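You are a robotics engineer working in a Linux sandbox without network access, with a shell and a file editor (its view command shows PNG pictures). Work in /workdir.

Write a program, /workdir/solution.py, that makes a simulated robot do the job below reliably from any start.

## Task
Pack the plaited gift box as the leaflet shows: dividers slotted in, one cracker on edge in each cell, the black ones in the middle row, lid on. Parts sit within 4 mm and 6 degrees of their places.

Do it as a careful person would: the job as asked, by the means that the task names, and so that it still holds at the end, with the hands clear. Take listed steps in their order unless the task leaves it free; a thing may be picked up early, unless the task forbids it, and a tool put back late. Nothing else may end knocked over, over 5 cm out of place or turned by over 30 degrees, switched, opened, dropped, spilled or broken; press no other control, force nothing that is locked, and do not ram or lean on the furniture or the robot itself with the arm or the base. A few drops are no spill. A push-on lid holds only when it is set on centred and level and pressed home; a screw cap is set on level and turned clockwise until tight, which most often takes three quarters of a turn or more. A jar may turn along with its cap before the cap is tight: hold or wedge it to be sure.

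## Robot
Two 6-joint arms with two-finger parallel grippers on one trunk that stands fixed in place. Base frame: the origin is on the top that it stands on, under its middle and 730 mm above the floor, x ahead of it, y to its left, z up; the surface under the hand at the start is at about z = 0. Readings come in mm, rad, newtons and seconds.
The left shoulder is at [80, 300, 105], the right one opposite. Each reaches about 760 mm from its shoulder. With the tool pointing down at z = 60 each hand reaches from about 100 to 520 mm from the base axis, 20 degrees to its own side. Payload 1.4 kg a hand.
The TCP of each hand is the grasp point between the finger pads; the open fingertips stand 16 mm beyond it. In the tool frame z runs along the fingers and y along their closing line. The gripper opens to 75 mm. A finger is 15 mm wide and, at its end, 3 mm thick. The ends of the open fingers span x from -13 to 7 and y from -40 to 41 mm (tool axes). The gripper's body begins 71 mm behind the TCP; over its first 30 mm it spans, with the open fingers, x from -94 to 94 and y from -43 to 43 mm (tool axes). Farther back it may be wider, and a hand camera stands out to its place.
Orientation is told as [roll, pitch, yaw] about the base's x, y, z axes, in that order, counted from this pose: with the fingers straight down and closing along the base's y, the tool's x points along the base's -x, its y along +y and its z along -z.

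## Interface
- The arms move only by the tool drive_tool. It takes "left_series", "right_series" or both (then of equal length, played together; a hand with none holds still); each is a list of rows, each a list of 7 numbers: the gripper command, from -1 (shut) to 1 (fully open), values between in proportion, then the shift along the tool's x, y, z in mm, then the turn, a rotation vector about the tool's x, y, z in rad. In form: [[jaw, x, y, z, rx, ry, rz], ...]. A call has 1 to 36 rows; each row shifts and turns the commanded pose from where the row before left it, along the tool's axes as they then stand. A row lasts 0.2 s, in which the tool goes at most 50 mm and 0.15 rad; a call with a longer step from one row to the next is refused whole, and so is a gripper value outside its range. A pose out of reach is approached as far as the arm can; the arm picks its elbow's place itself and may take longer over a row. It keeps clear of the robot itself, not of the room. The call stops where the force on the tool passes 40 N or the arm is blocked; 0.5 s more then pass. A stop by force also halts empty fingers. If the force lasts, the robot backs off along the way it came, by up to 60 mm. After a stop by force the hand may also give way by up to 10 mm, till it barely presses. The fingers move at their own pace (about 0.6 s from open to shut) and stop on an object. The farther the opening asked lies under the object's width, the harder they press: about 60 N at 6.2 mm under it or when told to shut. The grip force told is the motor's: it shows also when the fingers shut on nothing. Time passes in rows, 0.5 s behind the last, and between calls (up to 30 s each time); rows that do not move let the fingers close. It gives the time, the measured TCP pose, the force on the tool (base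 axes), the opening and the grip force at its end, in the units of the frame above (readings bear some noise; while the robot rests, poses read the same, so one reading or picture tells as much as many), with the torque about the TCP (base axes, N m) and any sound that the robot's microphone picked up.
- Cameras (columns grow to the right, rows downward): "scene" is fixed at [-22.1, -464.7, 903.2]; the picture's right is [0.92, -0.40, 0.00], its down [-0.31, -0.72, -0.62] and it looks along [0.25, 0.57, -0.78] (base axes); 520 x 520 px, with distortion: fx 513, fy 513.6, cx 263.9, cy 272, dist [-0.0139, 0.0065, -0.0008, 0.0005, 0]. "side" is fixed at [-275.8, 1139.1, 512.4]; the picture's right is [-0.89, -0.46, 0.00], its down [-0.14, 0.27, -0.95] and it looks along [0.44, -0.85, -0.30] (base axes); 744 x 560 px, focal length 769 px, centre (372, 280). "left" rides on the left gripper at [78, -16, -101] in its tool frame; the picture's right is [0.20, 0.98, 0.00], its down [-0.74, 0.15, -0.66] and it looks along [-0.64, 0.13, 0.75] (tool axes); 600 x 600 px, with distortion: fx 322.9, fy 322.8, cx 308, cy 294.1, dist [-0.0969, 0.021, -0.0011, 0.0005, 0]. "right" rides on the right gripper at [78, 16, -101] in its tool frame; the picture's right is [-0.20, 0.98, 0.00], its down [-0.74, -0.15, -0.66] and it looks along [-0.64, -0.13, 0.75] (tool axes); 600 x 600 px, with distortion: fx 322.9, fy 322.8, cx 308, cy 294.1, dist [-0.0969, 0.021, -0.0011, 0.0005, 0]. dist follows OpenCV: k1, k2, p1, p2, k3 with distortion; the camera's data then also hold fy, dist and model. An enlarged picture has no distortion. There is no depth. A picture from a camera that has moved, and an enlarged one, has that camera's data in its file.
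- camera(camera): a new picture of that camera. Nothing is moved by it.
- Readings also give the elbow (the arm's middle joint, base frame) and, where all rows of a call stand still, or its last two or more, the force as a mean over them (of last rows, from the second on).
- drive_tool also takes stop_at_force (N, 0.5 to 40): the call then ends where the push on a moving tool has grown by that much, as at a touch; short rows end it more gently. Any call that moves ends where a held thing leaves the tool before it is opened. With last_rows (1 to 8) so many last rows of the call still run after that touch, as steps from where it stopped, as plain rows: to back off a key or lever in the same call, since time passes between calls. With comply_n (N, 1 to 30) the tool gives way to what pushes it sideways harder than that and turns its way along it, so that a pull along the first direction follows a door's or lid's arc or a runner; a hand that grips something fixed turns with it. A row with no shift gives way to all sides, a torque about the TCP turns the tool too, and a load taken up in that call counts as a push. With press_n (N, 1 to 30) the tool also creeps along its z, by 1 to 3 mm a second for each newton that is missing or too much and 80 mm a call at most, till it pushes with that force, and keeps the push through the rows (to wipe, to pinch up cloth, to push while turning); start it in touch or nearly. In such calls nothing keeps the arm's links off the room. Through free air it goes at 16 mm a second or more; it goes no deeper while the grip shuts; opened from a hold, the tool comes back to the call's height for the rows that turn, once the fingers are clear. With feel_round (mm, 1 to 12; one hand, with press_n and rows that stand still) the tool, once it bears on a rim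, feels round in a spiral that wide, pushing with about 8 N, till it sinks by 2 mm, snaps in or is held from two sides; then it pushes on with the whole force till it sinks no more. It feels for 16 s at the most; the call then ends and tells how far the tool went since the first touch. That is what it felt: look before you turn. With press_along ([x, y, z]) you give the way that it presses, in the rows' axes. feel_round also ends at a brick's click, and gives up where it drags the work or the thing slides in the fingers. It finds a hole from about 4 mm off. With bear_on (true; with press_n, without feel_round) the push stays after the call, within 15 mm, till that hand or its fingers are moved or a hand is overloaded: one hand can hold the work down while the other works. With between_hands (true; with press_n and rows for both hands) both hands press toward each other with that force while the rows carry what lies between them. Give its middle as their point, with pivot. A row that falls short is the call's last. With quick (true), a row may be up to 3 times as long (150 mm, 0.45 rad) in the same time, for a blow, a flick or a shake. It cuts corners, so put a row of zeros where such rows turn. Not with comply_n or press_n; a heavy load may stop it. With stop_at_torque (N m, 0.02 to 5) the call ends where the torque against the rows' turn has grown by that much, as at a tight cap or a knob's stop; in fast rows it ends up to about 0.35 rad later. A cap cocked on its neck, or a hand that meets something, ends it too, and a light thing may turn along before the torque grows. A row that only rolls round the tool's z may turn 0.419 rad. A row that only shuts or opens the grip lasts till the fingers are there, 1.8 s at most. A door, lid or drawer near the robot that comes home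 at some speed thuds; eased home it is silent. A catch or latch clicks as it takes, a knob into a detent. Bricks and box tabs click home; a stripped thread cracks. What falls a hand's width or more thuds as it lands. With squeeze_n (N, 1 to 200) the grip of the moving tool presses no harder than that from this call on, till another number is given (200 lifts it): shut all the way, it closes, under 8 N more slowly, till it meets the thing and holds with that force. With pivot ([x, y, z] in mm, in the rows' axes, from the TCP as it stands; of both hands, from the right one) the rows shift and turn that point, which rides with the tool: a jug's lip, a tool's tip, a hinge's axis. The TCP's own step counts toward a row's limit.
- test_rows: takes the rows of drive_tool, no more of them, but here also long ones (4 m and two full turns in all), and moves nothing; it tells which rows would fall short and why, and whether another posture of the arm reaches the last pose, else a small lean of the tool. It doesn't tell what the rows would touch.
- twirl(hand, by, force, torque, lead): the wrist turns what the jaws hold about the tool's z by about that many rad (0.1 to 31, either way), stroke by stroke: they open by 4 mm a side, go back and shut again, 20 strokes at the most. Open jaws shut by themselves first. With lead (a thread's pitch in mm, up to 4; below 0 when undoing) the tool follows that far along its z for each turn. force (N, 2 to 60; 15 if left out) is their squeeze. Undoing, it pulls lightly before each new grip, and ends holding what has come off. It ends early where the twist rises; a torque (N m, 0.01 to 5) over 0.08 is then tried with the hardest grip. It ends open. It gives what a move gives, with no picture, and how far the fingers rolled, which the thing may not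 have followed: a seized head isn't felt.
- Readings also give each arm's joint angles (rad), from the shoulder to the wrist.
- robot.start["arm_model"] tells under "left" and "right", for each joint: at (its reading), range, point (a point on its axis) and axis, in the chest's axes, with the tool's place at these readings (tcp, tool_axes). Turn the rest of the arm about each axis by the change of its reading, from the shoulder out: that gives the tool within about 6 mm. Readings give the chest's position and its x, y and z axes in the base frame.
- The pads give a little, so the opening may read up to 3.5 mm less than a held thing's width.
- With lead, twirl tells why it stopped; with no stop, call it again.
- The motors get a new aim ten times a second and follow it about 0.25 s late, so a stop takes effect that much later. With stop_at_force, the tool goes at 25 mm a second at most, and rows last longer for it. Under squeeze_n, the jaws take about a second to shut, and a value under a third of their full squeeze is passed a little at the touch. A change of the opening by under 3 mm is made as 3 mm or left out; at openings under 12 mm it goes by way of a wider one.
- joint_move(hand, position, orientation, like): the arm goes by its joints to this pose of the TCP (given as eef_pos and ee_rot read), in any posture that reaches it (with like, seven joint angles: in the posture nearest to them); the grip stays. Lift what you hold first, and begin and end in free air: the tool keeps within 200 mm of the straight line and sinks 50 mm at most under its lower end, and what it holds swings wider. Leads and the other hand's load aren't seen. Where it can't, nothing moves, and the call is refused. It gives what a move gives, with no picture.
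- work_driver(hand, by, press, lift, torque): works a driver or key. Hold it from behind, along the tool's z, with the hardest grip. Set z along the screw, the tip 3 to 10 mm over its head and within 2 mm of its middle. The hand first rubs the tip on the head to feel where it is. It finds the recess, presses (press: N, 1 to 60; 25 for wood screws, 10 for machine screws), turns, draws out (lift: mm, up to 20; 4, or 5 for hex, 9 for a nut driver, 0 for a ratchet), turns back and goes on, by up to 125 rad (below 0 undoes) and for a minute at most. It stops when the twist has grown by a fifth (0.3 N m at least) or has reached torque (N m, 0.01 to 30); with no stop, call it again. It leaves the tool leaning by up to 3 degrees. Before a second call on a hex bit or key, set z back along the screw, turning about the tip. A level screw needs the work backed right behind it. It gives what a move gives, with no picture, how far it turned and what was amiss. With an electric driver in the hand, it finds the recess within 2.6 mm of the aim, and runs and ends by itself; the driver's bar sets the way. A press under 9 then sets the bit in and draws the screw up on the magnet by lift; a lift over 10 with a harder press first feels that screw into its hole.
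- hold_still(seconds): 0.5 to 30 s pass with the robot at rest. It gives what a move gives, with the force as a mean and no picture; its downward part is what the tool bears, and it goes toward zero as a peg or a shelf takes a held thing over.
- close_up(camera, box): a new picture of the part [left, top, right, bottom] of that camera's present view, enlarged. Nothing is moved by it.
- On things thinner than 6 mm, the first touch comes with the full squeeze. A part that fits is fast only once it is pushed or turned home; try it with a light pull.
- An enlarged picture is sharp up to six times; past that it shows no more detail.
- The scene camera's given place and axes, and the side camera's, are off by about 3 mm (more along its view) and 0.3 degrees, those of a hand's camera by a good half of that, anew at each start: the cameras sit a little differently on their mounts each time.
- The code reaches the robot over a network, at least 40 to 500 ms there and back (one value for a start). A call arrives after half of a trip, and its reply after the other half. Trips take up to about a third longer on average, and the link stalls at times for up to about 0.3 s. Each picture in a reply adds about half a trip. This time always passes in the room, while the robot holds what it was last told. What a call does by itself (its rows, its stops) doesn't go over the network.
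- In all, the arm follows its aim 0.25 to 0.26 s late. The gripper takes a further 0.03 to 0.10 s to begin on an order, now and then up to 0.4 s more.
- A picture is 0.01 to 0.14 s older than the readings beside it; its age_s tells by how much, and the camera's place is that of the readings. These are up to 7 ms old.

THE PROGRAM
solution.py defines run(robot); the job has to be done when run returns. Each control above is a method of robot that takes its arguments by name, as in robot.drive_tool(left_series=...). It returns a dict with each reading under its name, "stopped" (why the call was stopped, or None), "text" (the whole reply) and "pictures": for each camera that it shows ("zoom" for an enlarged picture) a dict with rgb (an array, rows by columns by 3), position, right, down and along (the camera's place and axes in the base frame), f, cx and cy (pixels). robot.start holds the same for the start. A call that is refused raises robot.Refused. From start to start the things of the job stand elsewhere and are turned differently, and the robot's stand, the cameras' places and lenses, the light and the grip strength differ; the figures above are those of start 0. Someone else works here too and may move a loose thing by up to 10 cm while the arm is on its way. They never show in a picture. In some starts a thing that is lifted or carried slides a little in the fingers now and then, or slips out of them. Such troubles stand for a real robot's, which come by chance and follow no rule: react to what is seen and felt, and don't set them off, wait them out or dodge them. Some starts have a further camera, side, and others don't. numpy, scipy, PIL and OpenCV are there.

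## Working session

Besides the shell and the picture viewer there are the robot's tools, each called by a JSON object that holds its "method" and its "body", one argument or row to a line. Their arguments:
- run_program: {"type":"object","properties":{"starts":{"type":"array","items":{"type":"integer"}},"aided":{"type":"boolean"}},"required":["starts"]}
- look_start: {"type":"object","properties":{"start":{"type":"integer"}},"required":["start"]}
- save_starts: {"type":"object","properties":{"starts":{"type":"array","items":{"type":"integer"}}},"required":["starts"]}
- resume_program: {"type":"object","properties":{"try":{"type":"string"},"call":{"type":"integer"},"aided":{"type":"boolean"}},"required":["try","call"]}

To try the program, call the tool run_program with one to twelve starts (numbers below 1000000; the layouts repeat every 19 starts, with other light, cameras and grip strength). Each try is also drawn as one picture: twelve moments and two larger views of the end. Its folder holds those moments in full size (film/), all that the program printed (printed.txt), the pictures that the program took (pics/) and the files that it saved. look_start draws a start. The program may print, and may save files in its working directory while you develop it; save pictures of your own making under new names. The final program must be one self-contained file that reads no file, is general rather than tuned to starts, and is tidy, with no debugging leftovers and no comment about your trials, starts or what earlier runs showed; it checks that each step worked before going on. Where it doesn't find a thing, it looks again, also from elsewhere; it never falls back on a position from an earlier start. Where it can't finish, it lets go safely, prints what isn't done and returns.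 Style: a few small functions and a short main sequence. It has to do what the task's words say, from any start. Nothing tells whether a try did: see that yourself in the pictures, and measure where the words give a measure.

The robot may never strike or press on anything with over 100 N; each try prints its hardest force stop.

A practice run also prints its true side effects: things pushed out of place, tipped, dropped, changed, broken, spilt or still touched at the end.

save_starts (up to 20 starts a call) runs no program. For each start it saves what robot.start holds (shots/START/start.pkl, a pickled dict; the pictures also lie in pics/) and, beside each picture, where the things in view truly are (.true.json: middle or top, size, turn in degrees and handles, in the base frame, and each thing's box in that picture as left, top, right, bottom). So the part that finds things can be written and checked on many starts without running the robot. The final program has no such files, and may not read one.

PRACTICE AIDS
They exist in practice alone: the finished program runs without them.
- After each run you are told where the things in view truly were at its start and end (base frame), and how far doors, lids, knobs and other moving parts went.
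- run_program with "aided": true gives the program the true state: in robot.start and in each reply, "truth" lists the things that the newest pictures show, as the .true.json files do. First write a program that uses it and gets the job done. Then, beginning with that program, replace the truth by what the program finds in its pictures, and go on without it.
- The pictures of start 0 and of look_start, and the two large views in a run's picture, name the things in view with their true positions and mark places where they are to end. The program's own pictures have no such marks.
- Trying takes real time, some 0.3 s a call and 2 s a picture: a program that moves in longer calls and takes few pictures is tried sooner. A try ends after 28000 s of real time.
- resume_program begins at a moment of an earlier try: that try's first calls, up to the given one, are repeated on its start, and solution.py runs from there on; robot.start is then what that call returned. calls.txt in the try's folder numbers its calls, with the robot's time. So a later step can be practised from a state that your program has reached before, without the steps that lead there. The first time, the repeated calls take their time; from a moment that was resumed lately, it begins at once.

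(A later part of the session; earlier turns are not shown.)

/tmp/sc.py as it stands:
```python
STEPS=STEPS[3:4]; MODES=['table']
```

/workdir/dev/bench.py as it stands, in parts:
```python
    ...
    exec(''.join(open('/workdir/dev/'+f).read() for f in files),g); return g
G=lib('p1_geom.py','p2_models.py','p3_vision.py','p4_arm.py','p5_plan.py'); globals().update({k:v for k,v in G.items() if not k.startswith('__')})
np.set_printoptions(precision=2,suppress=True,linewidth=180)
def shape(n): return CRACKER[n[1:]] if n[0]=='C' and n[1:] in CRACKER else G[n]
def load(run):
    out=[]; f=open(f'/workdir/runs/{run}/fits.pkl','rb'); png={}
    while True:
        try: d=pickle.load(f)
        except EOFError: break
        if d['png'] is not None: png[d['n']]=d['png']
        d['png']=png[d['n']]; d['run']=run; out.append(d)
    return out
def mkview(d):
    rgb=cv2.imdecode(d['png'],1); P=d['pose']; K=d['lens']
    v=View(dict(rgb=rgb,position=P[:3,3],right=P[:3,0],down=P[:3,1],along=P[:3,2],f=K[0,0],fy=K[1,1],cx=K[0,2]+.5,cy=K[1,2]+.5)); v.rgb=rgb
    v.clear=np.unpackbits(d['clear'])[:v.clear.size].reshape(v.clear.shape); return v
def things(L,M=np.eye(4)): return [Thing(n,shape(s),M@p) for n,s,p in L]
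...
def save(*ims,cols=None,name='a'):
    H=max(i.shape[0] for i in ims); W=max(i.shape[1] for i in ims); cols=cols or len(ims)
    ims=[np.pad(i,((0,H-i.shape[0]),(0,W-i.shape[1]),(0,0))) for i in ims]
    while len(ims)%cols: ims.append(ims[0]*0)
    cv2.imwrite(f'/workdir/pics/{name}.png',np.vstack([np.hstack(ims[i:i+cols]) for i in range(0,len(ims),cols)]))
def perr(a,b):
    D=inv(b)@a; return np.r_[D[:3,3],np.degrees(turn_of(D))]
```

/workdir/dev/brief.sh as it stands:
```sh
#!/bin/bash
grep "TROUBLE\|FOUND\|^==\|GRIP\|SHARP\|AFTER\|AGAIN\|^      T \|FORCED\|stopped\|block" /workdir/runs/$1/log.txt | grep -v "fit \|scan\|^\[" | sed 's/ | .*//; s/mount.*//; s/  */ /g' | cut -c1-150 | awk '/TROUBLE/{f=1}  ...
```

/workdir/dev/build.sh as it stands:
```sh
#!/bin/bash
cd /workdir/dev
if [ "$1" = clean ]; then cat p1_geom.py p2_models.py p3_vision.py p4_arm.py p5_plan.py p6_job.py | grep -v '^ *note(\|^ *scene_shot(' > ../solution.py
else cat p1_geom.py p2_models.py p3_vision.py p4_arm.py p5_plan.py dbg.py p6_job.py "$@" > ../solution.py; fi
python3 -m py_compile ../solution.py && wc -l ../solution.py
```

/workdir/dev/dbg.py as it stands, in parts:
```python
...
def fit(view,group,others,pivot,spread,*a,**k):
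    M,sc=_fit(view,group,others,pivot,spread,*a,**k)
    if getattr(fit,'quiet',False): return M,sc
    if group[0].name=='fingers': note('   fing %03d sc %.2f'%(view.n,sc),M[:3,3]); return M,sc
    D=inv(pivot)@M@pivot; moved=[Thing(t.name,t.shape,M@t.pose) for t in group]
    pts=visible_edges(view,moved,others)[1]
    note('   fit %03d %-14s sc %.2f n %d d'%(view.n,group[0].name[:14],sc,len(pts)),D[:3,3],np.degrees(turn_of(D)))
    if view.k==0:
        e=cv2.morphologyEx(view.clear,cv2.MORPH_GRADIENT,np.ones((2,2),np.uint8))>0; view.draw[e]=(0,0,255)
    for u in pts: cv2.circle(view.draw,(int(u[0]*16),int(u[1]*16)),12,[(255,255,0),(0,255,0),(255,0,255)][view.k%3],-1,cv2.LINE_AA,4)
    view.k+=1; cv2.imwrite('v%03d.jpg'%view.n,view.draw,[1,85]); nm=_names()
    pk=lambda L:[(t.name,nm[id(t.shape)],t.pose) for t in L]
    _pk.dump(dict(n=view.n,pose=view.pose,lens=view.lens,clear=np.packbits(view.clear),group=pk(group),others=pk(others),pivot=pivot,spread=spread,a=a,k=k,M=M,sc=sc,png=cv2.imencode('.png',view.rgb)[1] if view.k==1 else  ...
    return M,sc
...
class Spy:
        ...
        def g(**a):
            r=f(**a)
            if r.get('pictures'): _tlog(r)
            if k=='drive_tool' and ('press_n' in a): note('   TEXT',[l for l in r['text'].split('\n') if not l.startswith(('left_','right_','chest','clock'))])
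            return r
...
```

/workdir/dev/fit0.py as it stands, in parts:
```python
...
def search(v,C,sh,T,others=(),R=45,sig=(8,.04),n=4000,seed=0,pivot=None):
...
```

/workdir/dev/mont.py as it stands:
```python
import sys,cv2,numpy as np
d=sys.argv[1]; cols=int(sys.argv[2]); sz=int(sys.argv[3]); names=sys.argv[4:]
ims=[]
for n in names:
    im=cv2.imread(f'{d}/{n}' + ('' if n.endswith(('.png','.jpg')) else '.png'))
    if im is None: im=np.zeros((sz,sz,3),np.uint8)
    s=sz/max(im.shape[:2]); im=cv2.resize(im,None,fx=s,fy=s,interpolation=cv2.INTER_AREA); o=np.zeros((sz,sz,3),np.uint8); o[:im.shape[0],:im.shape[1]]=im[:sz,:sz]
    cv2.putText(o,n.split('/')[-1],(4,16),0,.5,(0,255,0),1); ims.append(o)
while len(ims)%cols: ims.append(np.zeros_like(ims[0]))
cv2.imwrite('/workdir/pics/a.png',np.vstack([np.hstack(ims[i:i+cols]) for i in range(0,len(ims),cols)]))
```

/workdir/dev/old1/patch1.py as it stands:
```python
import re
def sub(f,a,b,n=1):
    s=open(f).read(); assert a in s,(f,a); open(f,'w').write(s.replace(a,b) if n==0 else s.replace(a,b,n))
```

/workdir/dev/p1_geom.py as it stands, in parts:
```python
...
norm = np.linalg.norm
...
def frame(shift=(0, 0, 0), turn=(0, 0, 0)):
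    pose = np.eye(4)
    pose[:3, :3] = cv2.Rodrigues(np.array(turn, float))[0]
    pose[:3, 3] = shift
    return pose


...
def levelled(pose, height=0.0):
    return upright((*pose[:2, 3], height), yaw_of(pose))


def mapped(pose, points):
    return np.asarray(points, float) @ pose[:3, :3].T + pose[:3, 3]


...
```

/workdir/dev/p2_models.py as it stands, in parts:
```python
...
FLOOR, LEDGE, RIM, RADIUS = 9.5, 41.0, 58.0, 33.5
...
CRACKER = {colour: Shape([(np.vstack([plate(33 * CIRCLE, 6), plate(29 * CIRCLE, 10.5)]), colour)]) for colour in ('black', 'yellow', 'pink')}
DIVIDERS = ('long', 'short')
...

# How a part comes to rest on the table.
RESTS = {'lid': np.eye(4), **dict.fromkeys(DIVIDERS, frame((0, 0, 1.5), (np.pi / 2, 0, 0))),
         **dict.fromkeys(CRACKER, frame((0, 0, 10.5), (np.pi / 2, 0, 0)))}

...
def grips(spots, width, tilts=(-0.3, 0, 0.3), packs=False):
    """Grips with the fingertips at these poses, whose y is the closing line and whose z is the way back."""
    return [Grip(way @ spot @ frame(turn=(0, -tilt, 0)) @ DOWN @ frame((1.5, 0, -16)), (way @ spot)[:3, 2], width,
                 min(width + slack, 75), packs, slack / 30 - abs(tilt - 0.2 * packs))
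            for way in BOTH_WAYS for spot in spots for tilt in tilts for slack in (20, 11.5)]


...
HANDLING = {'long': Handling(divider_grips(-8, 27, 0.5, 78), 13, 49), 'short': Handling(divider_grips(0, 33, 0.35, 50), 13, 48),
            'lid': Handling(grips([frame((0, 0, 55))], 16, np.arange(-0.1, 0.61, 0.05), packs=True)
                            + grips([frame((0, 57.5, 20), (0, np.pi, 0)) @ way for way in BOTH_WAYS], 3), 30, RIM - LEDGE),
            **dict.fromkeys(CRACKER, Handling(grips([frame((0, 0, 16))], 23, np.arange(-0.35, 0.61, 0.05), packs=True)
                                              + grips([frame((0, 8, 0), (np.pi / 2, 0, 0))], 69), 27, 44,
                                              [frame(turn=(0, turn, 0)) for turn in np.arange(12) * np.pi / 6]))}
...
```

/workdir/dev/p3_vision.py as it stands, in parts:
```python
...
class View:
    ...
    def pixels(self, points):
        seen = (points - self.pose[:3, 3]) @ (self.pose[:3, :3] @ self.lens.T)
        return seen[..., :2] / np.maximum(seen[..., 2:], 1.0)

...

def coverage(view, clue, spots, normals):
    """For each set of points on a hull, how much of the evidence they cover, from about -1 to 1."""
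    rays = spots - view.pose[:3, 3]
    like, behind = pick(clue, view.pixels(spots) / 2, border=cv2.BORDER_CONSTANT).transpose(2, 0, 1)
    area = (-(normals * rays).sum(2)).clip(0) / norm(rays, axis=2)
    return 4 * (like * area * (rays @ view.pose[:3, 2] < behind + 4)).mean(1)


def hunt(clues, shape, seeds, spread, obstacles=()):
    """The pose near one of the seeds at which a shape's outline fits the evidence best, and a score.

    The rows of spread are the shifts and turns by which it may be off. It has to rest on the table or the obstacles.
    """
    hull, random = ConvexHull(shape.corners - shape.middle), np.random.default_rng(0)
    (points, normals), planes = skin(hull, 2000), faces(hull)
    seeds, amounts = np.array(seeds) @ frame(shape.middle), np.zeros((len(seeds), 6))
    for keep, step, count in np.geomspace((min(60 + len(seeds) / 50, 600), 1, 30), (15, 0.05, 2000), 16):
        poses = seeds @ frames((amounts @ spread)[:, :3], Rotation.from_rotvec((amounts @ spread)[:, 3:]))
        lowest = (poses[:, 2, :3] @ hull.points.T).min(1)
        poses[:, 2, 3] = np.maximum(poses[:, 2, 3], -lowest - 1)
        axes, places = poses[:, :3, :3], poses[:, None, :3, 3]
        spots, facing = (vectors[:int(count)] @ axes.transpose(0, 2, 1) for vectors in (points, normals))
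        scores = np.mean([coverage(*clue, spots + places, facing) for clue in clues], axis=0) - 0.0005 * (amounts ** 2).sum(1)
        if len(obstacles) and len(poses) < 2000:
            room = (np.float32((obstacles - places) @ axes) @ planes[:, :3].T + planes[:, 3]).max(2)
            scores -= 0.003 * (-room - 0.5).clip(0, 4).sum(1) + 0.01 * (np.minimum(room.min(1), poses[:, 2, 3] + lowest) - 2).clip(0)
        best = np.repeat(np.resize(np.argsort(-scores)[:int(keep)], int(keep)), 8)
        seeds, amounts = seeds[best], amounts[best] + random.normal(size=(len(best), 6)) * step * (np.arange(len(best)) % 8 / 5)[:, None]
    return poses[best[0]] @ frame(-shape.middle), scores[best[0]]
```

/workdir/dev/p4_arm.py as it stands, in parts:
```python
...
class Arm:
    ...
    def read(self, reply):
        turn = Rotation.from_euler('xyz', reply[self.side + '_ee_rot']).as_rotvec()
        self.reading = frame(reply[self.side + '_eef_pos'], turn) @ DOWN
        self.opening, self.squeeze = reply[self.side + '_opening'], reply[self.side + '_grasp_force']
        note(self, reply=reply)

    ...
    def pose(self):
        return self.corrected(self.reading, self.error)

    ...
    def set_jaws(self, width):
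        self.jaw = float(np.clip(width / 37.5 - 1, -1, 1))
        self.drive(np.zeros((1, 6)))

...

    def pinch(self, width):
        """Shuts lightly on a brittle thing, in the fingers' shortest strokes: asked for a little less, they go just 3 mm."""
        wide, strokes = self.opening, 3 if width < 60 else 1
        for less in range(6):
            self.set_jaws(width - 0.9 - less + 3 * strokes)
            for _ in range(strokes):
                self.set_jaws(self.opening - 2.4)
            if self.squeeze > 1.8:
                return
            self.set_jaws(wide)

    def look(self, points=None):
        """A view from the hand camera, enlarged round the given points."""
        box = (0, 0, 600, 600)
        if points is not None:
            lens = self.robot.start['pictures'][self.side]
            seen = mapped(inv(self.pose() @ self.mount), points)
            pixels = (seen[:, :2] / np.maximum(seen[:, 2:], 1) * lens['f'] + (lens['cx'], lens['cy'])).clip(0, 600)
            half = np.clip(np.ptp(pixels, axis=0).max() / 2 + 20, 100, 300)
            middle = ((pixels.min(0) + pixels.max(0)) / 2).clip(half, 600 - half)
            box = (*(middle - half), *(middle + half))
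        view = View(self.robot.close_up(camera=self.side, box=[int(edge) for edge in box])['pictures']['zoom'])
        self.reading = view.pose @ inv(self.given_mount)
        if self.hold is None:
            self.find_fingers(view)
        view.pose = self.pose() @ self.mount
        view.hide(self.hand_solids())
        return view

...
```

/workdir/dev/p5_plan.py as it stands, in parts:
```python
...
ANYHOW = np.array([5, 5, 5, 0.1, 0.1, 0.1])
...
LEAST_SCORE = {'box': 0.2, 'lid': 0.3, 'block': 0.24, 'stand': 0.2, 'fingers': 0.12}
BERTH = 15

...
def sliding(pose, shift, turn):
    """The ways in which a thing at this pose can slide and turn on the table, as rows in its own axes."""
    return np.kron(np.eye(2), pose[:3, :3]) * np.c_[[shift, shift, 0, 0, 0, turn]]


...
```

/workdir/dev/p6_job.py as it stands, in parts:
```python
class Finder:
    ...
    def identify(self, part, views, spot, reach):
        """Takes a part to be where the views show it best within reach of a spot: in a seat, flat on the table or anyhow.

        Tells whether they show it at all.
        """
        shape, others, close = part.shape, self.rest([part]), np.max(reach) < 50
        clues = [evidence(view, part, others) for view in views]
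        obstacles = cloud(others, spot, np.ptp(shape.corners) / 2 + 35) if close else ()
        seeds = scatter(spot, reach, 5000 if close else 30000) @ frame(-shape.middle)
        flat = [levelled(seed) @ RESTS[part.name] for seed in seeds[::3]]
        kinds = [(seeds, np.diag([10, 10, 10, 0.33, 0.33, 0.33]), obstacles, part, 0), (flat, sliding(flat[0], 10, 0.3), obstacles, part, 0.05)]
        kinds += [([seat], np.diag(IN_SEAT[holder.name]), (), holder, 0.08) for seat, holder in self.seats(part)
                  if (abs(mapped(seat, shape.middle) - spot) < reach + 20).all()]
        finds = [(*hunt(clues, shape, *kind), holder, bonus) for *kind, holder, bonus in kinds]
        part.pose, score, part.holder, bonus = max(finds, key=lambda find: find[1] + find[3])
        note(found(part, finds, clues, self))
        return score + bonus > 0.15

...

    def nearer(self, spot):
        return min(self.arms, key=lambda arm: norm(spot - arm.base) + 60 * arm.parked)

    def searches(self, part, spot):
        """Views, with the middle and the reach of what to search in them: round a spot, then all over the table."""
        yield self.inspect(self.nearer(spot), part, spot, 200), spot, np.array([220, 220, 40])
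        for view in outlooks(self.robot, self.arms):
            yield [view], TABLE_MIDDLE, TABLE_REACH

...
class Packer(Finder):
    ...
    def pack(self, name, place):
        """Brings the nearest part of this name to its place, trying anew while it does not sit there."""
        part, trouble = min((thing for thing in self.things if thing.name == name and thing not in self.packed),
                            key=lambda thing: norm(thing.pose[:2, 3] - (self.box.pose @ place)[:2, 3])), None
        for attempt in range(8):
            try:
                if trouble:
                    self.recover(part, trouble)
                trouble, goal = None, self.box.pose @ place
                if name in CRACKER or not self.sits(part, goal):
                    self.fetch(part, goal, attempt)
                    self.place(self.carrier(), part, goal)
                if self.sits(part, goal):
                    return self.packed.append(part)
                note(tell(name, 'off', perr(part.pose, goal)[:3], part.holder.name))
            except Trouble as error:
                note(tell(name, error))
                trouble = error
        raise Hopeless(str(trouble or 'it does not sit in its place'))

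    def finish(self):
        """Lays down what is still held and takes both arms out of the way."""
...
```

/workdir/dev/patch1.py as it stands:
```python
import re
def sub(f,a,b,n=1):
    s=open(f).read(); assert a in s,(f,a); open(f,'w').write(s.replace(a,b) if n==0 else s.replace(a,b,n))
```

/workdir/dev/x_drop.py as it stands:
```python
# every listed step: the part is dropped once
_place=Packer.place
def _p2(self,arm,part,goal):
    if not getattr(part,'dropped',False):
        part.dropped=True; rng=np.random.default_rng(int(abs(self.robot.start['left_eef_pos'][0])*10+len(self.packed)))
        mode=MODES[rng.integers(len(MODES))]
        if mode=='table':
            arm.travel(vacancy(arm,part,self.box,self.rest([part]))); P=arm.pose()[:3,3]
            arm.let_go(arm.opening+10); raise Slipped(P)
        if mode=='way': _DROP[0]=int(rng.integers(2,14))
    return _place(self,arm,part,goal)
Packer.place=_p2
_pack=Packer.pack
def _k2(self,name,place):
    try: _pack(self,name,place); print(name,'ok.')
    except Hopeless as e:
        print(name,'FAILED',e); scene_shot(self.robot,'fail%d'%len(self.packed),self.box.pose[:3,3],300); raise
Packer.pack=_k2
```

```bash
cd /workdir; grep -B8 -m1 "held thing left" runs/055_start134/log.txt | cut -c1-110; awk '/TROUBLE black the hand is held up/{f=1} f&&/GRIP/{g=1} g{print; if(++n>8) exit}' runs/055_start135/log.txt | cut -c1-170; grep FOUND runs/055_start13[45]/log.txt | sed 's/.*|//' | head -3;  grep FOUND runs/055_start135/log.txt | sed 's/.*|//' | head -4; python3 dev/mont.py runs 3 400 055_start134/h01{3,4,5}.jpg 055_start135/h01{3,4,5}.jpg
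```

```text
   fing 022 sc 0.31 [-1.8 -2.   1.4]
   fing 022 sc 0.14 [-1.3 -1.6  1.2]
   fit 022 block          sc 0.00 n 0 d [0. 0. 0.] [0. 0. 0.]
HOME 0.44 [ 0. -0. -0. -0.  0. -0.]
GRIP [-0.9 -0.8 -0.8 -0.1  0.   0.1] mount [-2.1 -2.   2.1] 42
  r t191 n1 sum [0. 0. 0.] at [ 449.8 -286.4   60.9] F [0.4, 0.3, -0.2] op 30.8 0.0  
  r t192 n1 sum [0. 0. 0.] at [ 449.9 -286.4   61. ] F [-1.1, -0.7, -0.4] op 27.8 0.1  
  r t193 n1 sum [0. 0. 0.] at [ 450.  -286.4   61.1] F [-0.2, -0.7, -0.3] op 24.8 0.1  
  r t194 n1 sum [0. 0. 0.] at [ 450.1 -286.1   61.3] F [1.5, 0.8, 0.0] op 22.6 0.0 stopped in row 1 (right han
GRIP [-0.2 -0.8  3.2  0.4 -0.2  0.4] mount [-0.5 -2.1  1.6] 32
  r t324 n1 sum [0. 0. 0.] at [155.2  79.1  62.5] F [-0.6, -0.7, -0.6] op 30.9 0.0  
  r t325 n1 sum [0. 0. 0.] at [154.6  79.2  62.3] F [-0.5, -0.4, 0.6] op 28.0 0.0  
  r t326 n1 sum [0. 0. 0.] at [154.9  79.3  62.6] F [0.3, -0.2, 0.8] op 25.6 3.6  
  r t328 n1 sum [0. 0. 0.] at [155.1  79.2  62.6] F [1.5, -1.2, 1.1] op 24.9 17.5  
SLACK 22.8 0.0
  r t331 n5 sum [ -0.9  13.2 -32.4] at [156.7  78.6  72.5] F [-0.2, 0.6, 0.3] op 22.8 0.0  
TROUBLE black slip@156,78,72
  r t346 n71 sum [ -114.  -1308.5    53.2] at [-403.6 -738.7  190.7] F [3.4, 3.8, -1.9] op 22.8 0.0  
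 bl0.80 bl0.52 st0.00 st-0.32 bo-0.10 bo-0.11 bo-0.02
 bl0.67 bl0.28
 bl0.55 bl0.56 st-0.29 bo-0.10 bo-0.10 bo0.00
 bl0.88 bl0.66 st-0.57 st-0.41 st-0.21 bo-0.52 bo-0.50 bo-0.53 bo-0.60 bo-0.39 bo-0.30
 bl0.95 bl0.50
 bl0.93 bl0.74 st-0.68 st-0.57 st-0.35 bo-0.45 bo-0.47 bo-0.51 bo-0.57 bo-0.37 bo-0.25
 bl0.93 bl0.41
```

View /workdir/pics/a.png

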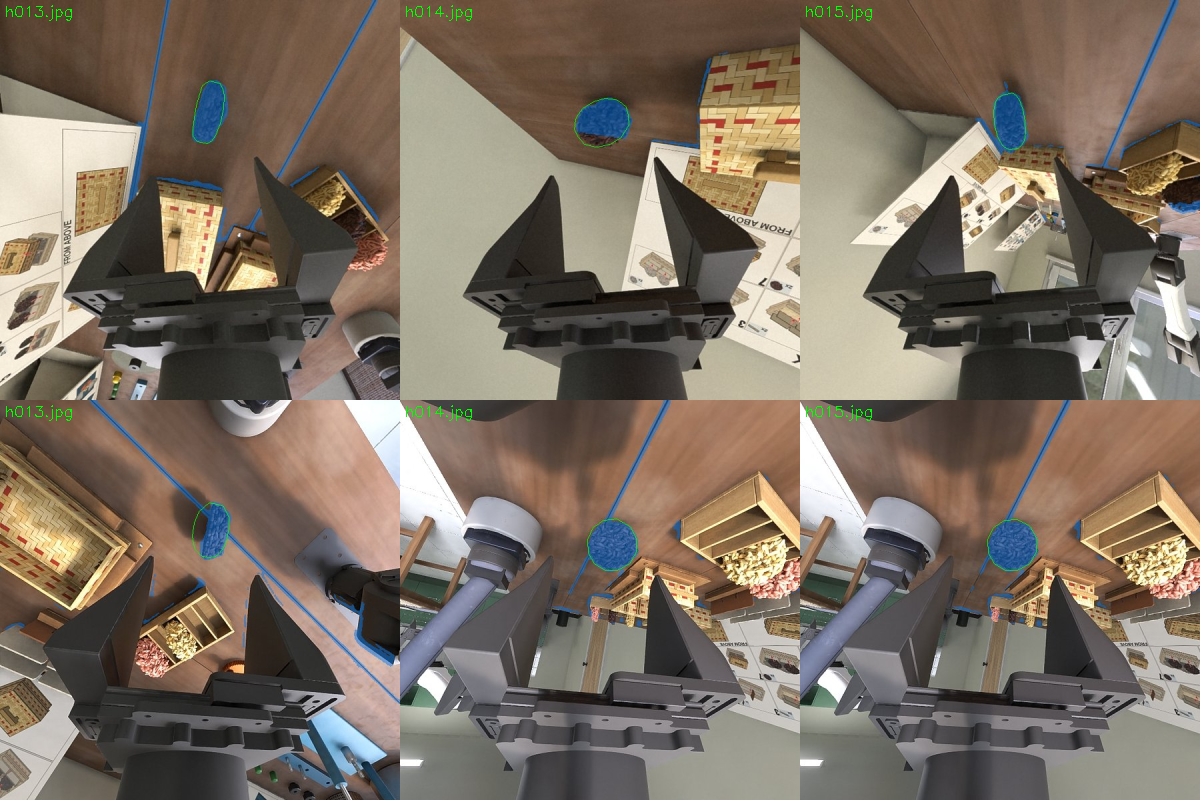

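```bash
cd /workdir; awk '/FOUND black h\[10/{f=1} f{print} /FOUND black h\[13/{exit}' runs/055_start135/log.txt | grep -v "fing\|^      T" | cut -c1-230; for s in 131 133; do awk '/== black .* False/{f=1} f&&/GRIP/{g=1} g{print; if(++n>14) exit}' runs/055_start$s/log.txt | grep -o "op [0-9. ]*" | tr '\n' ' '; echo; done; dev/brief.sh 055_start133 30
```

```text
FOUND black h[10, 11, 12] in black at [-142.7  157.4   31.7] z-row [ -7.   5. 100.] true-est [-0.2  3.   2.2] y29 t90 | bl0.88 bl0.66 st-0.57 st-0.41 st-0.21 bo-0.52 bo-0.50 bo-0.53 bo-0.60 bo-0.39 bo-0.30
  l t135 n23 sum [-94.4 -75.   56.3] at [184.2  99.5 156.7] F [-0.4, 0.4, 0.4] op 75.0 0.1  
  l t135 n1 sum [0. 0. 0.] at [184.   99.6 156.8] F [-0.1, 0.9, -1.4] op 75.0 0.0  
   fit 013 block          sc 0.45 n 1475 d [  1.2   7.8 -14.7] [ 2.4 -2.3 -1.3]
  l t142 n26 sum [81.1 97.1 20.7] at [124.9 168.9 138.1] F [0.5, -0.2, 1.0] op 75.0 0.0  
  l t142 n1 sum [0. 0. 0.] at [124.8 168.8 137.9] F [-0.2, -0.1, 0.8] op 75.0 0.0  
   fit 014 block          sc 0.36 n 2638 d [-2.7 -6.9  7.7] [-1.1  0.4  0.9]
  l t146 n27 sum [ 15.6 -79.1   9. ] at [126.2 176.2 128.4] F [-0.2, 0.3, 0.6] op 75.0 0.0  
  l t147 n1 sum [0. 0. 0.] at [126.2 176.3 128.3] F [-0.1, 0.2, 0.6] op 75.0 0.0  
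   fit 015 block          sc 0.37 n 2624 d [ 0.1 -0.2 -0.1] [ 0. -0.  0.]
FOUND black h[13, 14, 15] in black at [-143.2  157.8   35.1] z-row [-44.  53.  73.] true-est [ 1.5  1.3 -1.6] y29 t90 | bl0.95 bl0.50
op 71.0 0.1   op 68.0 0.2   op 74.9 0.1   op 70.0 0.5   op 67.7 3.6   op 67.7 3.3   op 67.7 3.5   op 32.7 0.0   op 42.9 0.1   op 42.9 0.1   
op 71.0 0.0   op 68.1 0.0   op 74.9 0.1   op 69.9 0.2   op 67.1 0.3   op 74.9 0.1   op 68.9 0.0   op 66.6 4.0   op 66.6 4.3   op 66.6 4.0   op 32.8 0.1   op 42.9 0.0   
TROUBLE black slip@161,222,105
 T black(-140,167,39)y-73 t90 yellow(-88,184,39)y-73 t90 pink(-34,201,38)y-73 t90
FOUND black h[9, 10, 11] in stand at [-140.3 167.9 38.2] z-row [ -0. -3. 100.] true-est [ 0.9 -0.1 0.8] y17 t90
FOUND black h[13, 15, 17] in stand at [-140.1 166.1 38.5] z-row [ -0. -4. 100.] true-est [-0.8 0.4 0.5] y17 t90
== black right True [-0.5 0. -0.9] 43 [162.5 232.1 38.5] [0. 0. 1.]
GRIP [1.6 0.4 1.2 0.1 0.2 0. ] 
TROUBLE black slip@151,104,152
 T black(-147,91,12)y179 t180 yellow(-87,184,39)y-72 t90 pink(-34,201,39)y-72 t90 cooling(-87,184,17)y-72 t0 cooling(-107,-201,17)y-60 t0
FOUND black h[25, 26, 27] in black at [-147.5 88.9 10.5] z-row [ 0. 100. 0.] true-est [-2.1 1.5 -0.2] y-1 t180
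FOUND black h[29, 31, 33] in black at [-147. 88.6 10.5] z-row [ -0. 100. 0.] true-est [-2.2 1.5 0.9] y-1 t180
== black left False [-0. -1. -0.] 75 [155.7 154.6 10.5] [0. 0. 1.]
GRIP [ 0.1 -0.7 -0.7 -0.2 -0. 0. ] 
== black right True [ 0.4 0. -0.9] 43 [367.9 44.1 191.1] [-0.2 -0.5 0.8]
 T yellow(-87,185,39)y-73 t90 pink(-34,201,39)y-73 t90 cooling(-87,185,17)y-73 t0
GRIP [ 1.7 -0. -1.5 -0.1 0.3 -0.2] 
 T black(1,34,44)y90 t90
FOUND black h[68, 70, 72] in box at [-0.3 34.9 42.8] z-row [ 0. 7. 100.] true-est [0.9 1.4 1.1] y0 t90
TROUBLE black off [ 5.4 -0.5 -0.2] box
== black right True [-0.3 0. -0.9] 43 [302.3 100.9 42.8] [-0.1 -0. 1. ]
GRIP [ 1.2 0.2 1.2 -0. 0.3 0.1] 
AGAIN
 T black(-1,46,43)y90 t90
FOUND black h[106, 108, 110] in box at [-1.8 45.8 42.7] z-row [ 0. 4. 100.] true-est [-0.2 0.8 0.2] y0 t90
TROUBLE black off [-5.5 -2. -0.3] box
== black right True [-0.4 0. -0.9] 43 [300.8 111.8 42.7] [-0. -0. 1.]
GRIP [ 0.4 0.2 -0.3 -0.2 0.1 0.1] 
 T box(0,0,32)y-89 t0
AGAIN
AGAIN
 T black(-1,41,43)y91 t90
```

```bash
cd /workdir; awk '/== black right True/{f=1} f{print} f&&/GRIP/{exit}' runs/055_start131/log.txt | grep -v "fing 0\|^      T" | cut -c1-150 | head -24; N=$(awk '/== black right True/{f=1} f&&/fit .* fingers|fing [0-9]/{print $2} f&&/GRIP/{exit}' runs/055_start131/log.txt | uniq | tr '\n' ' '); echo $N
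```

```text
== black right True [-0.5  0.  -0.9] 43 [184.6 241.3  38.5] [0. 0. 1.]
  r t70 n73 sum [  63.9 1352.6  -79.9] at [179.9 230.5 104.2] F [0.5, 3.2, 1.4] op 74.9 0.1  
  r t71 n1 sum [0. 0. 0.] at [178.7 229.5  99.4] F [-0.4, -0.1, 0.3] op 42.9 0.1  
   fit 002 stand          sc 0.40 n 583 d [-15.8   8.8   8.9] [3.4 1.3 0.6]
  r t74 n3 sum [-22.3  13.1  -6.4] at [187.1 234.9 110. ] F [1.4, 4.0, 0.6] op 42.9 0.1  
   fit 003 stand          sc 0.34 n 636 d [-2.5  0.3  0.4] [ 0.2 -0.3 -0.3]
  r t75 n2 sum [ 8.5  3.1 11. ] at [186.2 232.6  90. ] F [-0.3, -0.1, 1.0] op 42.9 0.0  
   fit 004 stand          sc 0.32 n 642 d [-0.8  0.3 -1.3] [ 0.1 -0.2 -0.1]
  r t76 n1 sum [0.1 1.6 2.5] at [184.3 233.7  86.7] F [0.9, 6.0, 0.0] op 42.9 0.0  
   fit 005 stand          sc 0.35 n 726 d [-0.8  0.4  0.1] [ 0.2 -0.5 -0.2]
  r t78 n1 sum [ 2.4 -0.7  4.3] at [183.9 232.6  81.9] F [0.1, 2.6, 0.4] op 42.9 0.1  
   fit 006 stand          sc 0.34 n 706 d [-1.1  0.3 -0.7] [ 0.  -0.1 -0.1]
  r t79 n1 sum [ 3.3 -0.4  7.6] at [184.6 234.3  74.3] F [-0.2, 0.0, 0.6] op 42.9 0.0  
   fit 007 stand          sc 0.34 n 665 d [ 0.4  0.3 -0.2] [-0.1  0.1 -0.1]
  r t80 n1 sum [ 4.1 -0.9  5.5] at [184.2 234.1  66.3] F [-0.4, 0.6, -0.9] op 42.9 0.0  
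   fit 008 stand          sc 0.34 n 630 d [ 0.4 -0.  -0.1] [ 0.1 -0.  -0. ]
  r t81 n1 sum [-0. -1. -0.] at [184.5 233.6  65.4] F [-0.2, -0.4, -0.1] op 42.9 0.0  
   fit 009 stand          sc 0.35 n 616 d [ 0.4 -0.1 -0.1] [-0.   0.  -0.1]
  r t82 n1 sum [-0. -1. -0.] at [184.8 233.5  66. ] F [0.3, 0.7, 0.8] op 42.9 0.1  
   fit 010 stand          sc 0.34 n 635 d [ 0.5 -0.2  0.1] [ 0.  -0.  -0.1]
GRIP [ 0.9  0.7  2.1 -0.1 -0.  -0. ] mount [ 0.3 -1.6 -0.5] 18
002 003 004 005 006 007 008 009 010
```

```bash
cd /workdir; for r in 055_start133 055_start131; do grep "^ERR\|AGAIN\|FOUND\|^==\|^      T" runs/$r/log.txt | awk '/== black left False/{f=1} f' | sed 's/ | .*//; s/  */ /g' | awk '/^ERR/{ if($2==72||$2==0||$2==14) print; next} {print}' | cut -c1-110 | grep -v "^ T [yp]" | head -24; done
```

```text
== black left False [-0. -1. -0.] 75 [155.7 154.6 10.5] [0. 0. 1.]
== black right True [ 0.4 0. -0.9] 43 [367.9 44.1 191.1] [-0.2 -0.5 0.8]
ERR 72 [ 0.1 0.5 -3.8 0.2 0.5 -0.2] true-est [-6.4 0.6 7.8] y-1 t90
ERR 14 [-0.6 0.5 -1.8 0.1 -0.1 -0.1] true-est [-5.7 -0.3 7.9] y0 t90
ERR 0 [-0.5 -0.9 1.2 -0.2 -0.1 -0.2] true-est [-5.7 0.1 7.8] y0 t89
 T black(1,34,44)y90 t90
FOUND black h[68, 70, 72] in box at [-0.3 34.9 42.8] z-row [ 0. 7. 100.] true-est [0.9 1.4 1.1] y0 t90
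== black right True [-0.3 0. -0.9] 43 [302.3 100.9 42.8] [-0.1 -0. 1. ]
ERR 72 [-0. 1.3 -3.4 -0.5 -0.7 0.1] true-est [-3.7 -0.5 1.4] y0 t90
AGAIN
ERR 72 [ 0.3 -2.2 -1.3 -0.1 -0.3 0.2] true-est [-4.1 0. 1.3] y0 t90
ERR 14 [-0.3 0.2 0.3 0.1 -0.2 -0.2] true-est [-4.5 -0.5 1.7] y0 t90
ERR 0 [-0.9 -0.4 1.1 -0.2 0.1 -0.1] true-est [-4.9 -0.9 1.9] y0 t90
 T black(-1,46,43)y90 t90
FOUND black h[106, 108, 110] in box at [-1.8 45.8 42.7] z-row [ 0. 4. 100.] true-est [-0.2 0.8 0.2] y0 t90
== black right True [-0.4 0. -0.9] 43 [300.8 111.8 42.7] [-0. -0. 1.]
 T box(0,0,32)y-89 t0
ERR 72 [ 0.4 -1.6 -4.3 -0.5 -0.4 -0.4] true-est [-0.1 -0.6 1.3] y0 t90
AGAIN
ERR 72 [-1. 0.1 0.7 -0. -0. 0.2] true-est [ 0.2 -1.3 1.3] y1 t90
AGAIN
ERR 72 [ 0.5 -1.4 -6.2 -0.2 -0.8 -0. ] true-est [-0.2 -0.8 1.2] y1 t90
ERR 14 [ 0.6 0.4 0.7 -0.1 -0.3 -0.1] true-est [-0.3 -0.6 1.3] y1 t90
 T black(-1,41,43)y91 t90
== black left False [-0. -1. -0.] 75 [160.3 165.5 10.5] [ 0. -0. 1.]
== black right True [ 0.4 0. -0.9] 43 [355.9 10.2 197.6] [-0.4 -0.3 0.9]
ERR 72 [-0.3 1.6 -4.4 0.4 0.7 0.1] true-est [-5. 0.6 5.4] y0 t90
ERR 14 [-0.5 -0.3 0.2 -0.1 -0.1 0. ] true-est [-5.7 0.4 4.8] y0 t90
ERR 0 [-0.9 2.1 -0.9 0.1 -0. 0.1] true-est [-5.3 -0. 4.9] y0 t90
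AGAIN
ERR 72 [ 0.3 1.4 -0.5 0.2 -0. 0.2] true-est [-5.5 0.8 5.5] y0 t90
ERR 14 [ 0.1 -0.2 -0.9 -0.1 0.1 -0. ] true-est [-5.4 0.3 4.9] y0 t90
ERR 0 [ 0.5 0.8 -1.3 0.2 -0.1 0.2] true-est [-5.8 0.4 5.3] y0 t90
 T black(-1,31,44)y90 t90
FOUND black h[69, 71, 73] in box at [-0.7 31.6 42.8] z-row [ -0. 4. 100.] true-est [ 0.6 -0.3 1.3] y0 t90
== black right True [-0.3 0. -1. ] 43 [292.9 46.8 42.8] [-0. 0. 1.]
ERR 72 [ 1.1 -1.2 -4.6 -0.6 -0.9 0.1] true-est [-2.8 -2. 0.7] y1 t92
ERR 14 [ 0.2 0.5 -1.1 0. -0. -0. ] true-est [-3. -0.6 1.1] y1 t92
 T black(0,43,45)y91 t92
ERR 0 [ 0.1 0.6 1.5 0.1 0.1 -0. ] true-est [-2.9 -0.7 0.5] y1 t92
 T black(-1,43,43)y90 t90
FOUND black h[98, 100, 102] in box at [-0.8 44. 42.1] z-row [ -0. 6. 100.] true-est [ 1. -0.1 0.9] y0 t90
== black right True [-0.3 0. -0.9] 43 [292.8 59.1 42.1] [-0.1 0. 1. ]
ERR 72 [ 0.4 -2.8 -1.6 -0.4 -0.5 -0.2] true-est [-0.2 -1.3 -2.4] y0 t91
ERR 14 [ 0.1 0.5 0.6 0.1 0. -0.2] true-est [-0.9 -0.6 -2.6] y0 t90
 T black(-1,41,45)y90 t91
 T black(-1,41,43)y90 t91
ERR 0 [-0. 0.2 2.6 -0. 0.2 0. ] true-est [-0.7 -1.3 -2.6] y0 t91
```

```bash
cd /workdir; grep "fing 0[2-4]" runs/055_start131/log.txt | awk '{print $2}' | uniq -c | awk '$1>2{printf "%s ",$2}'; awk '/== black left False/{f=1} f&&/== black right True/{g=1} g{print} g&&/GRIP/{exit}' runs/055_start131/log.txt | grep -v "^      T" | awk '/fing/{l=$0; next} {if(l)print l; l=""; print}' | cut -c1-100 | head -24
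```

```text
027 028 029 030 031 032 033 034 035 == black right True [ 0.4  0.  -0.9] 43 [355.9  10.2 197.6] [-0.4 -0.3  0.9]
  r t225 n68 sum [   6.  1237.4 -345.9] at [300.3 -28.3 297.4] F [-0.1, -0.7, 0.1] op 32.7 0.0  
  r t226 n1 sum [0. 0. 0.] at [300.3 -28.2 297.6] F [0.5, 0.1, -0.1] op 42.9 0.1  
   fing 027 sc 0.30 [ -0.2 -15.5   1.9]
  r t228 n3 sum [ 5.7  1.4 24.4] at [309.8 -21.  281.3] F [-0.2, 0.3, 0.7] op 42.9 0.1  
   fing 028 sc 0.21 [-1.7 -3.6  0.3]
  r t229 n2 sum [ 9.2 -0.5 17.1] at [315.8 -14.  264.1] F [0.3, 0.2, 0.5] op 42.9 0.1  
   fing 029 sc 0.23 [-1.1 -1.6  0.2]
  r t230 n2 sum [ 6.  -0.2 14.3] at [323.8  -9.8 249.2] F [0.4, 0.5, 0.4] op 42.9 0.1  
   fing 030 sc 0.23 [ 0.3  2.4 -1.7]
  r t232 n1 sum [3.4 0.7 6.5] at [326.8  -6.3 243.3] F [-0.1, -1.5, 0.8] op 42.9 0.1  
   fing 031 sc 0.23 [ 0.2 -0.4 -0. ]
  r t233 n1 sum [ 2.5 -0.4  4.9] at [329.7  -3.7 239.3] F [0.5, 0.6, 1.2] op 42.9 0.1  
   fing 032 sc 0.20 [ 1.7 -1.3 -1.1]
  r t234 n1 sum [ 3.2 -2.   7.7] at [331.4  -0.5 232.1] F [-0.6, -1.3, -0.3] op 42.9 0.1  
   fing 033 sc 0.24 [ 1.7 -1.1 -1.8]
  r t235 n1 sum [ 2.5 -1.1  8.7] at [335.1   1.  224.6] F [0.3, 1.0, 0.7] op 42.9 0.0  
   fing 034 sc 0.29 [ 0.4  0.1 -0.5]
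  r t236 n1 sum [ 2.2 -0.1  3.9] at [335.7   2.9 221.5] F [-0.2, 0.8, -0.1] op 42.9 0.0  
   fing 035 sc 0.27 [-0.1 -1.2 -0.1]
GRIP [-0.7  0.  -1.1 -0.2  0.1  0.2] mount [ 0.4 -1.7 -0.5] 36
```

```bash
cd /workdir; sed -i "s/if group\[0\].name=='fingers': note/if group[0].name=='fingers' and len(group)==1: note/" dev/dbg.py; ls runs/055_start131/pics | sed -n '26,40p' | tr '\n' ' '; ls runs/055_start131/pics/*zoom*.png | wc -l
```

```text
026_zoom.png 028_zoom.json 028_zoom.png 030_zoom.json 030_zoom.png 033_zoom.json 033_zoom.png 035_zoom.json 035_zoom.png 054_zoom.json 054_zoom.png 058_zoom.json 058_zoom.png 062_zoom.json 062_zoom.png 137
```

```bash
cd /workdir; Z=($(ls runs/055_start131/pics/*zoom.png)); python3 dev/mont.py . 3 400 ${Z[29]} ${Z[32]} ${Z[37]}
```

```text
(no output)
```

View /workdir/pics/a.png

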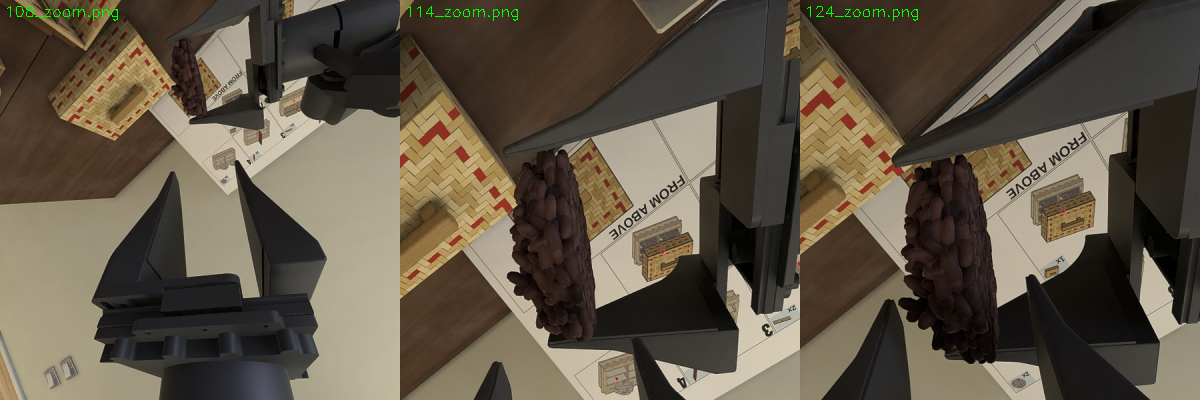

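```bash
cd /workdir/dev; cat > t_hold.py <<'EOF'
from bench import *
import re,glob
num=lambda s:np.array([float(x) for x in s.split()])
R=[]; ims=[]
for fn in sorted(sum([glob.glob(f'/workdir/runs/{p}/log.txt') for p in sys.argv[1:]],[])):
    run=fn.split('/')[-2]; txt=open(fn).read(); F={}
    for d in load(run): F.setdefault(d['n'],d)
    for s in txt.split('\n== ')[1:]:
        L=s.split('\n'); name=L[0].split()[0]
        if name not in CRACKER: continue
        E=[(i,l) for i,l in enumerate(L) if l.startswith('ERR') and 'true-est' in l][:3]
        if len(E)<3: continue
        out=[]
        for i,l in E[:2]:
            te=num(re.search(r'true-est \[(.*?)\]',l).group(1)); d=F[int([l for l in L[:i] if l.startswith('   fit')][-1].split()[1])]
            v=mkview(d); P=[t for t in things(d['others']) if t.name==name and t.pose[2,3]>70][0]; O=[t for t in things(d['others']) if t.pose[2,3]<=70]+things(d['group'],d['M'])
            c=G['evidence'](v,P,O); Q,sc=G['hunt']([c],P.shape,[P.pose],np.diag([5,.5,5,.02,0,.02])); out.append(np.r_[perr(Q,P.pose)[:3],te,sc])
        o=np.mean(out,0); R.append((name,*o))
        if len(R)%4==0:
            im=v.rgb[:,:,::-1].copy(); k=cv2.resize(c[1][...,0],im.shape[1::-1]); im[k>0]=im[k>0]//2+np.uint8((120,60,0)); cv2.polylines(im,[cv2.convexHull(v.pixels(mapped(Q,P.shape.corners)).astype(np.int32))],True,(0,255,0),1); ims.append(cv2.resize(im,(300,300)))
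for n in CRACKER:
    r=np.array([x[1:] for x in R if x[0]==n]); e=r[:,:3]-r[:,3:6]; print(n,len(r),'rms',np.sqrt((e**2).mean(0)),'mean z %.1f'%e[:,2].mean(),'prior rms',np.sqrt((r[:,3:6]**2).mean(0)),'sc',r[:,6].min().round(2))
for x in R:
    if abs(x[4])>2.8: print(x[0],np.array(x[1:]))
save(*ims[:8],cols=4)
EOF
PYTHONPATH=.:$PYTHONPATH python3 t_hold.py '053*' '055_start13[13]'
```

```text
black 12 rms [22.15  2.44 21.55] mean z -21.1 prior rms [2.89 1.03 3.13] sc 0.42
yellow 5 rms [15.69  1.28 20.74] mean z -20.4 prior rms [1.77 0.76 2.22] sc 0.32
pink 6 rms [16.08  1.29 21.27] mean z -21.2 prior rms [1.51 1.45 1.26] sc 0.31
black [ 24.67  -1.84 -22.65  -5.35   0.6    5.3    0.49]
black [ 20.31  -2.86 -12.92  -6.45   0.5    7.9    0.45]
black [-22.47   2.07 -12.15  -3.75  -0.45   1.45   0.43]
```

View /workdir/pics/a.png

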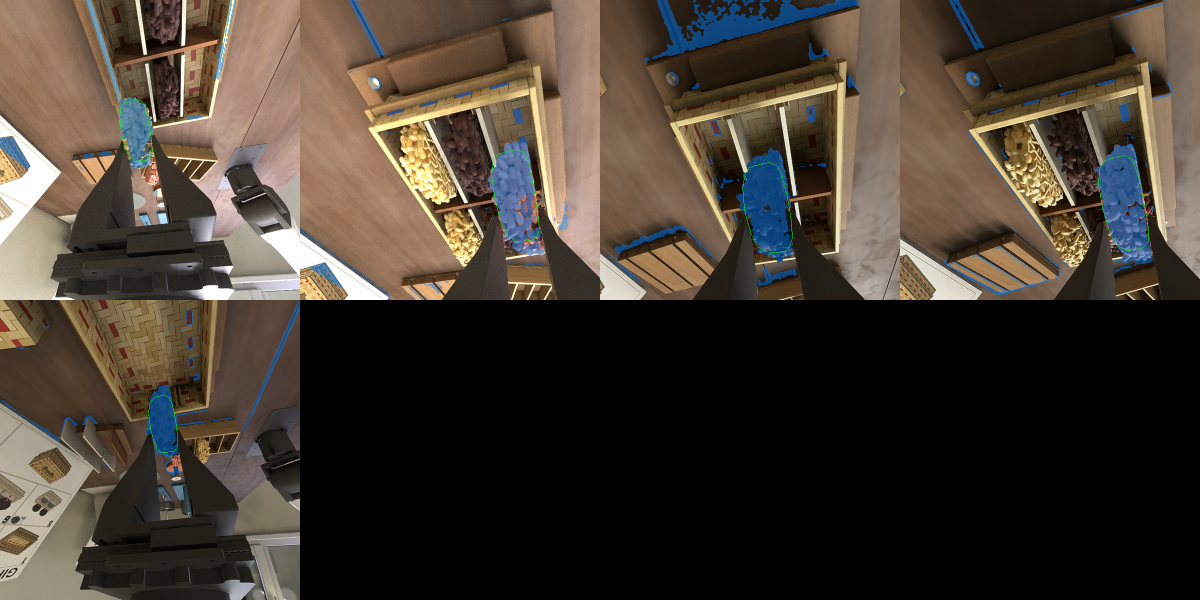

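```bash
cd /workdir/dev; cat > /tmp/p.py <<'EOF'
from patch1 import sub
f='p3_vision.py'
sub(f,'''def coverage(view, clue, spots, normals):
    """For each set of points on a hull, how much of the evidence they cover, from about -1 to 1."""''','''def coverage(view, clue, spots, normals, seeds):
    """For each set of points on a hull, how much of the evidence they cover: about -1 to 1 if they are as far off as their seed."""''')
sub(f,"area = (-(normals * rays).sum(2)).clip(0) / norm(rays, axis=2)","area = (-(normals * rays).sum(2)).clip(0) / norm(rays, axis=2) ** 3 * ((seeds - view.pose)[:, None, :3, 3] ** 2).sum(2)")
sub(f,"coverage(*clue, spots + places, facing)","coverage(*clue, spots + places, facing, seeds)")
EOF
PYTHONPATH=. python3 /tmp/p.py; (PYTHONPATH=.:$PYTHONPATH python3 t_put.py > /tmp/b.txt 2>&1 &) ; PYTHONPATH=.:$PYTHONPATH python3 t_hold.py '053*' '055_start13[13]'; sleep 20; cat /tmp/b.txt
```

```text
black 12 rms [3.38 0.98 4.55] mean z 0.3 prior rms [2.89 1.03 3.13] sc 0.44
yellow 5 rms [1.94 1.34 2.73] mean z -0.5 prior rms [1.77 0.76 2.22] sc 0.34
pink 6 rms [3.01 2.45 3.72] mean z -0.1 prior rms [1.51 1.45 1.26] sc 0.32
black [-1.51  1.16  4.44 -5.35  0.6   5.3   0.51]
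black [-1.13 -0.3   6.13 -6.45  0.5   7.9   0.54]
black [-3.77 -1.07  6.06 -3.75 -0.45  1.45  0.49]
b m -0.1 rms 0.6 max 1.2 dy 0.8 t 8 sc 0.42 | y m 0.2 rms 1.4 max 2.1 dy 0.6 t 3 sc 0.22 | p m 0.3 rms 1.0 max 2.0 dy 0.3 t 5 sc 0.40 | [0.85 0.08] 1.02 absent []
```

```bash
cd /workdir/dev; cat > /tmp/p.py <<'EOF'
from patch1 import sub
f='p4_arm.py'
s=open(f).read(); i=s.index("    def pinch("); j=s.index("    def look(")
s=s[:i]+'''    def pinch(self, width):
        """Shuts lightly on a brittle thing: again and again, each time 1 mm farther, till the fingers bear on it.

        Each time they end in their shortest and gentlest strokes: asked for a little less, they go just 3 mm.
        """
        wide = self.opening
        for aim in np.arange(min(width + 4.1, 68.1), width - 6, -1):
            strokes = int(np.clip((wide - aim) // 3 - 1, 1, 3))
            self.set_jaws(aim + 3 * strokes)
            for _ in range(strokes):
                self.set_jaws(self.opening - 2.4)
            if self.squeeze > (1.8 if self.opening < width + 0.5 else 7):
                return
            self.set_jaws(wide)

'''+s[j:]
open(f,'w').write(s)
f='p2_models.py'
sub(f,'''# How a part comes to rest on the table.
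RESTS = {'lid': np.eye(4), **dict.fromkeys(DIVIDERS, frame((0, 0, 1.5), (np.pi / 2, 0, 0))),
         **dict.fromkeys(CRACKER, frame((0, 0, 10.5), (np.pi / 2, 0, 0)))}''','''# The ways in which a part comes to rest on the table.
RESTS = {'lid': [np.eye(4)], **dict.fromkeys(DIVIDERS, [frame((0, 0, 1.5), (np.pi / 2, 0, 0))]),
         **dict.fromkeys(CRACKER, [frame((0, 0, 11.5), (np.pi / 2, 0, 0)), frame((0, 0, RADIUS))])}''')
sub(f,"grips([frame((0, 8, 0), (np.pi / 2, 0, 0))], 69)","grips([frame((0, 9, 0), (np.pi / 2, 0, 0)), frame((0, -9, 0), (-np.pi / 2, 0, 0))], 68)")
f='p6_job.py'
sub(f,'''        flat = [levelled(seed) @ RESTS[part.name] for seed in seeds[::3]]
        kinds = [(seeds, np.diag([10, 10, 10, 0.33, 0.33, 0.33]), obstacles, part, 0), (flat, sliding(flat[0], 10, 0.3), obstacles, part, 0.05)]
''','''        kinds = [(seeds, np.diag(2 * ANYHOW * (1, 1, 1, 1.6, 1.6, 1.6)), obstacles, part, 0)]
        kinds += [([levelled(seed) @ rest for seed in seeds[::3]], sliding(rest, 10, 0.3), obstacles, part, 0.08) for rest in RESTS[part.name]]
''')
sub(f,"np.diag(2 * ANYHOW * (1, 1, 1, 1.6, 1.6, 1.6))","np.diag(np.repeat([10, 0.33], 3))")
sub(f,"in a seat, flat on the table or anyhow","in a seat, on the table or anyhow")
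sub(f,'''    def nearer(self, spot):
        return min(self.arms, key=lambda arm: norm(spot - arm.base) + 60 * arm.parked)''','''    def handier(self, spot):
        return min(self.arms, key=lambda arm: abs(norm(spot - arm.base) - 340) + 40 * arm.parked)''')
sub(f,"self.nearer(","self.handier(",0)
EOF
PYTHONPATH=. python3 /tmp/p.py; grep -n "frame((0, 9, 0)" p2_models.py | cut -c1-60; python3 - <<'EOF'
import sys; sys.path.insert(0,'/workdir/dev')
from bench import *
print([ (g.back.round(1),g.opening) for g in HANDLING['black'].grips if not g.packs][::6])
EOF
```

```text
185:                                              + grips([f
[(array([ 0., -1.,  0.]), 75), (array([0., 1., 0.]), 75), (array([0., 1., 0.]), 75), (array([-0., -1.,  0.]), 75)]
```

```bash
cd /workdir/dev; cat > /tmp/p.py <<'EOF'
from patch1 import sub
sub('p2_models.py',"grips([frame((0, 9, 0), (np.pi / 2, 0, 0)), frame((0, -9, 0), (-np.pi / 2, 0, 0))], 68)","grips([frame((0, 9, 0), (np.pi / 2, 0, 0))], 68)")
sub('x_drop.py',"self.box.pose[:3,3],300); raise","self.box.pose[:3,3],300); self.finish(); self.packed.append(min((t for t in self.things if t.name==name and t not in self.packed),key=lambda t:not getattr(t,'dropped',False)))")
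sub('p6_job.py',"for attempt in range(8):","for attempt in range(ATTEMPTS):")
sub('p5_plan.py',"BERTH = 15","BERTH, ATTEMPTS = 15, 8")
EOF
PYTHONPATH=. python3 /tmp/p.py; echo "STEPS_=STEPS; STEPS=[STEPS[0],STEPS[9]]; MODES=['table']; ATTEMPTS=4" > /tmp/sc.py; ./build.sh x_drop.py /tmp/sc.py
```

```text
1469 ../solution.py
```

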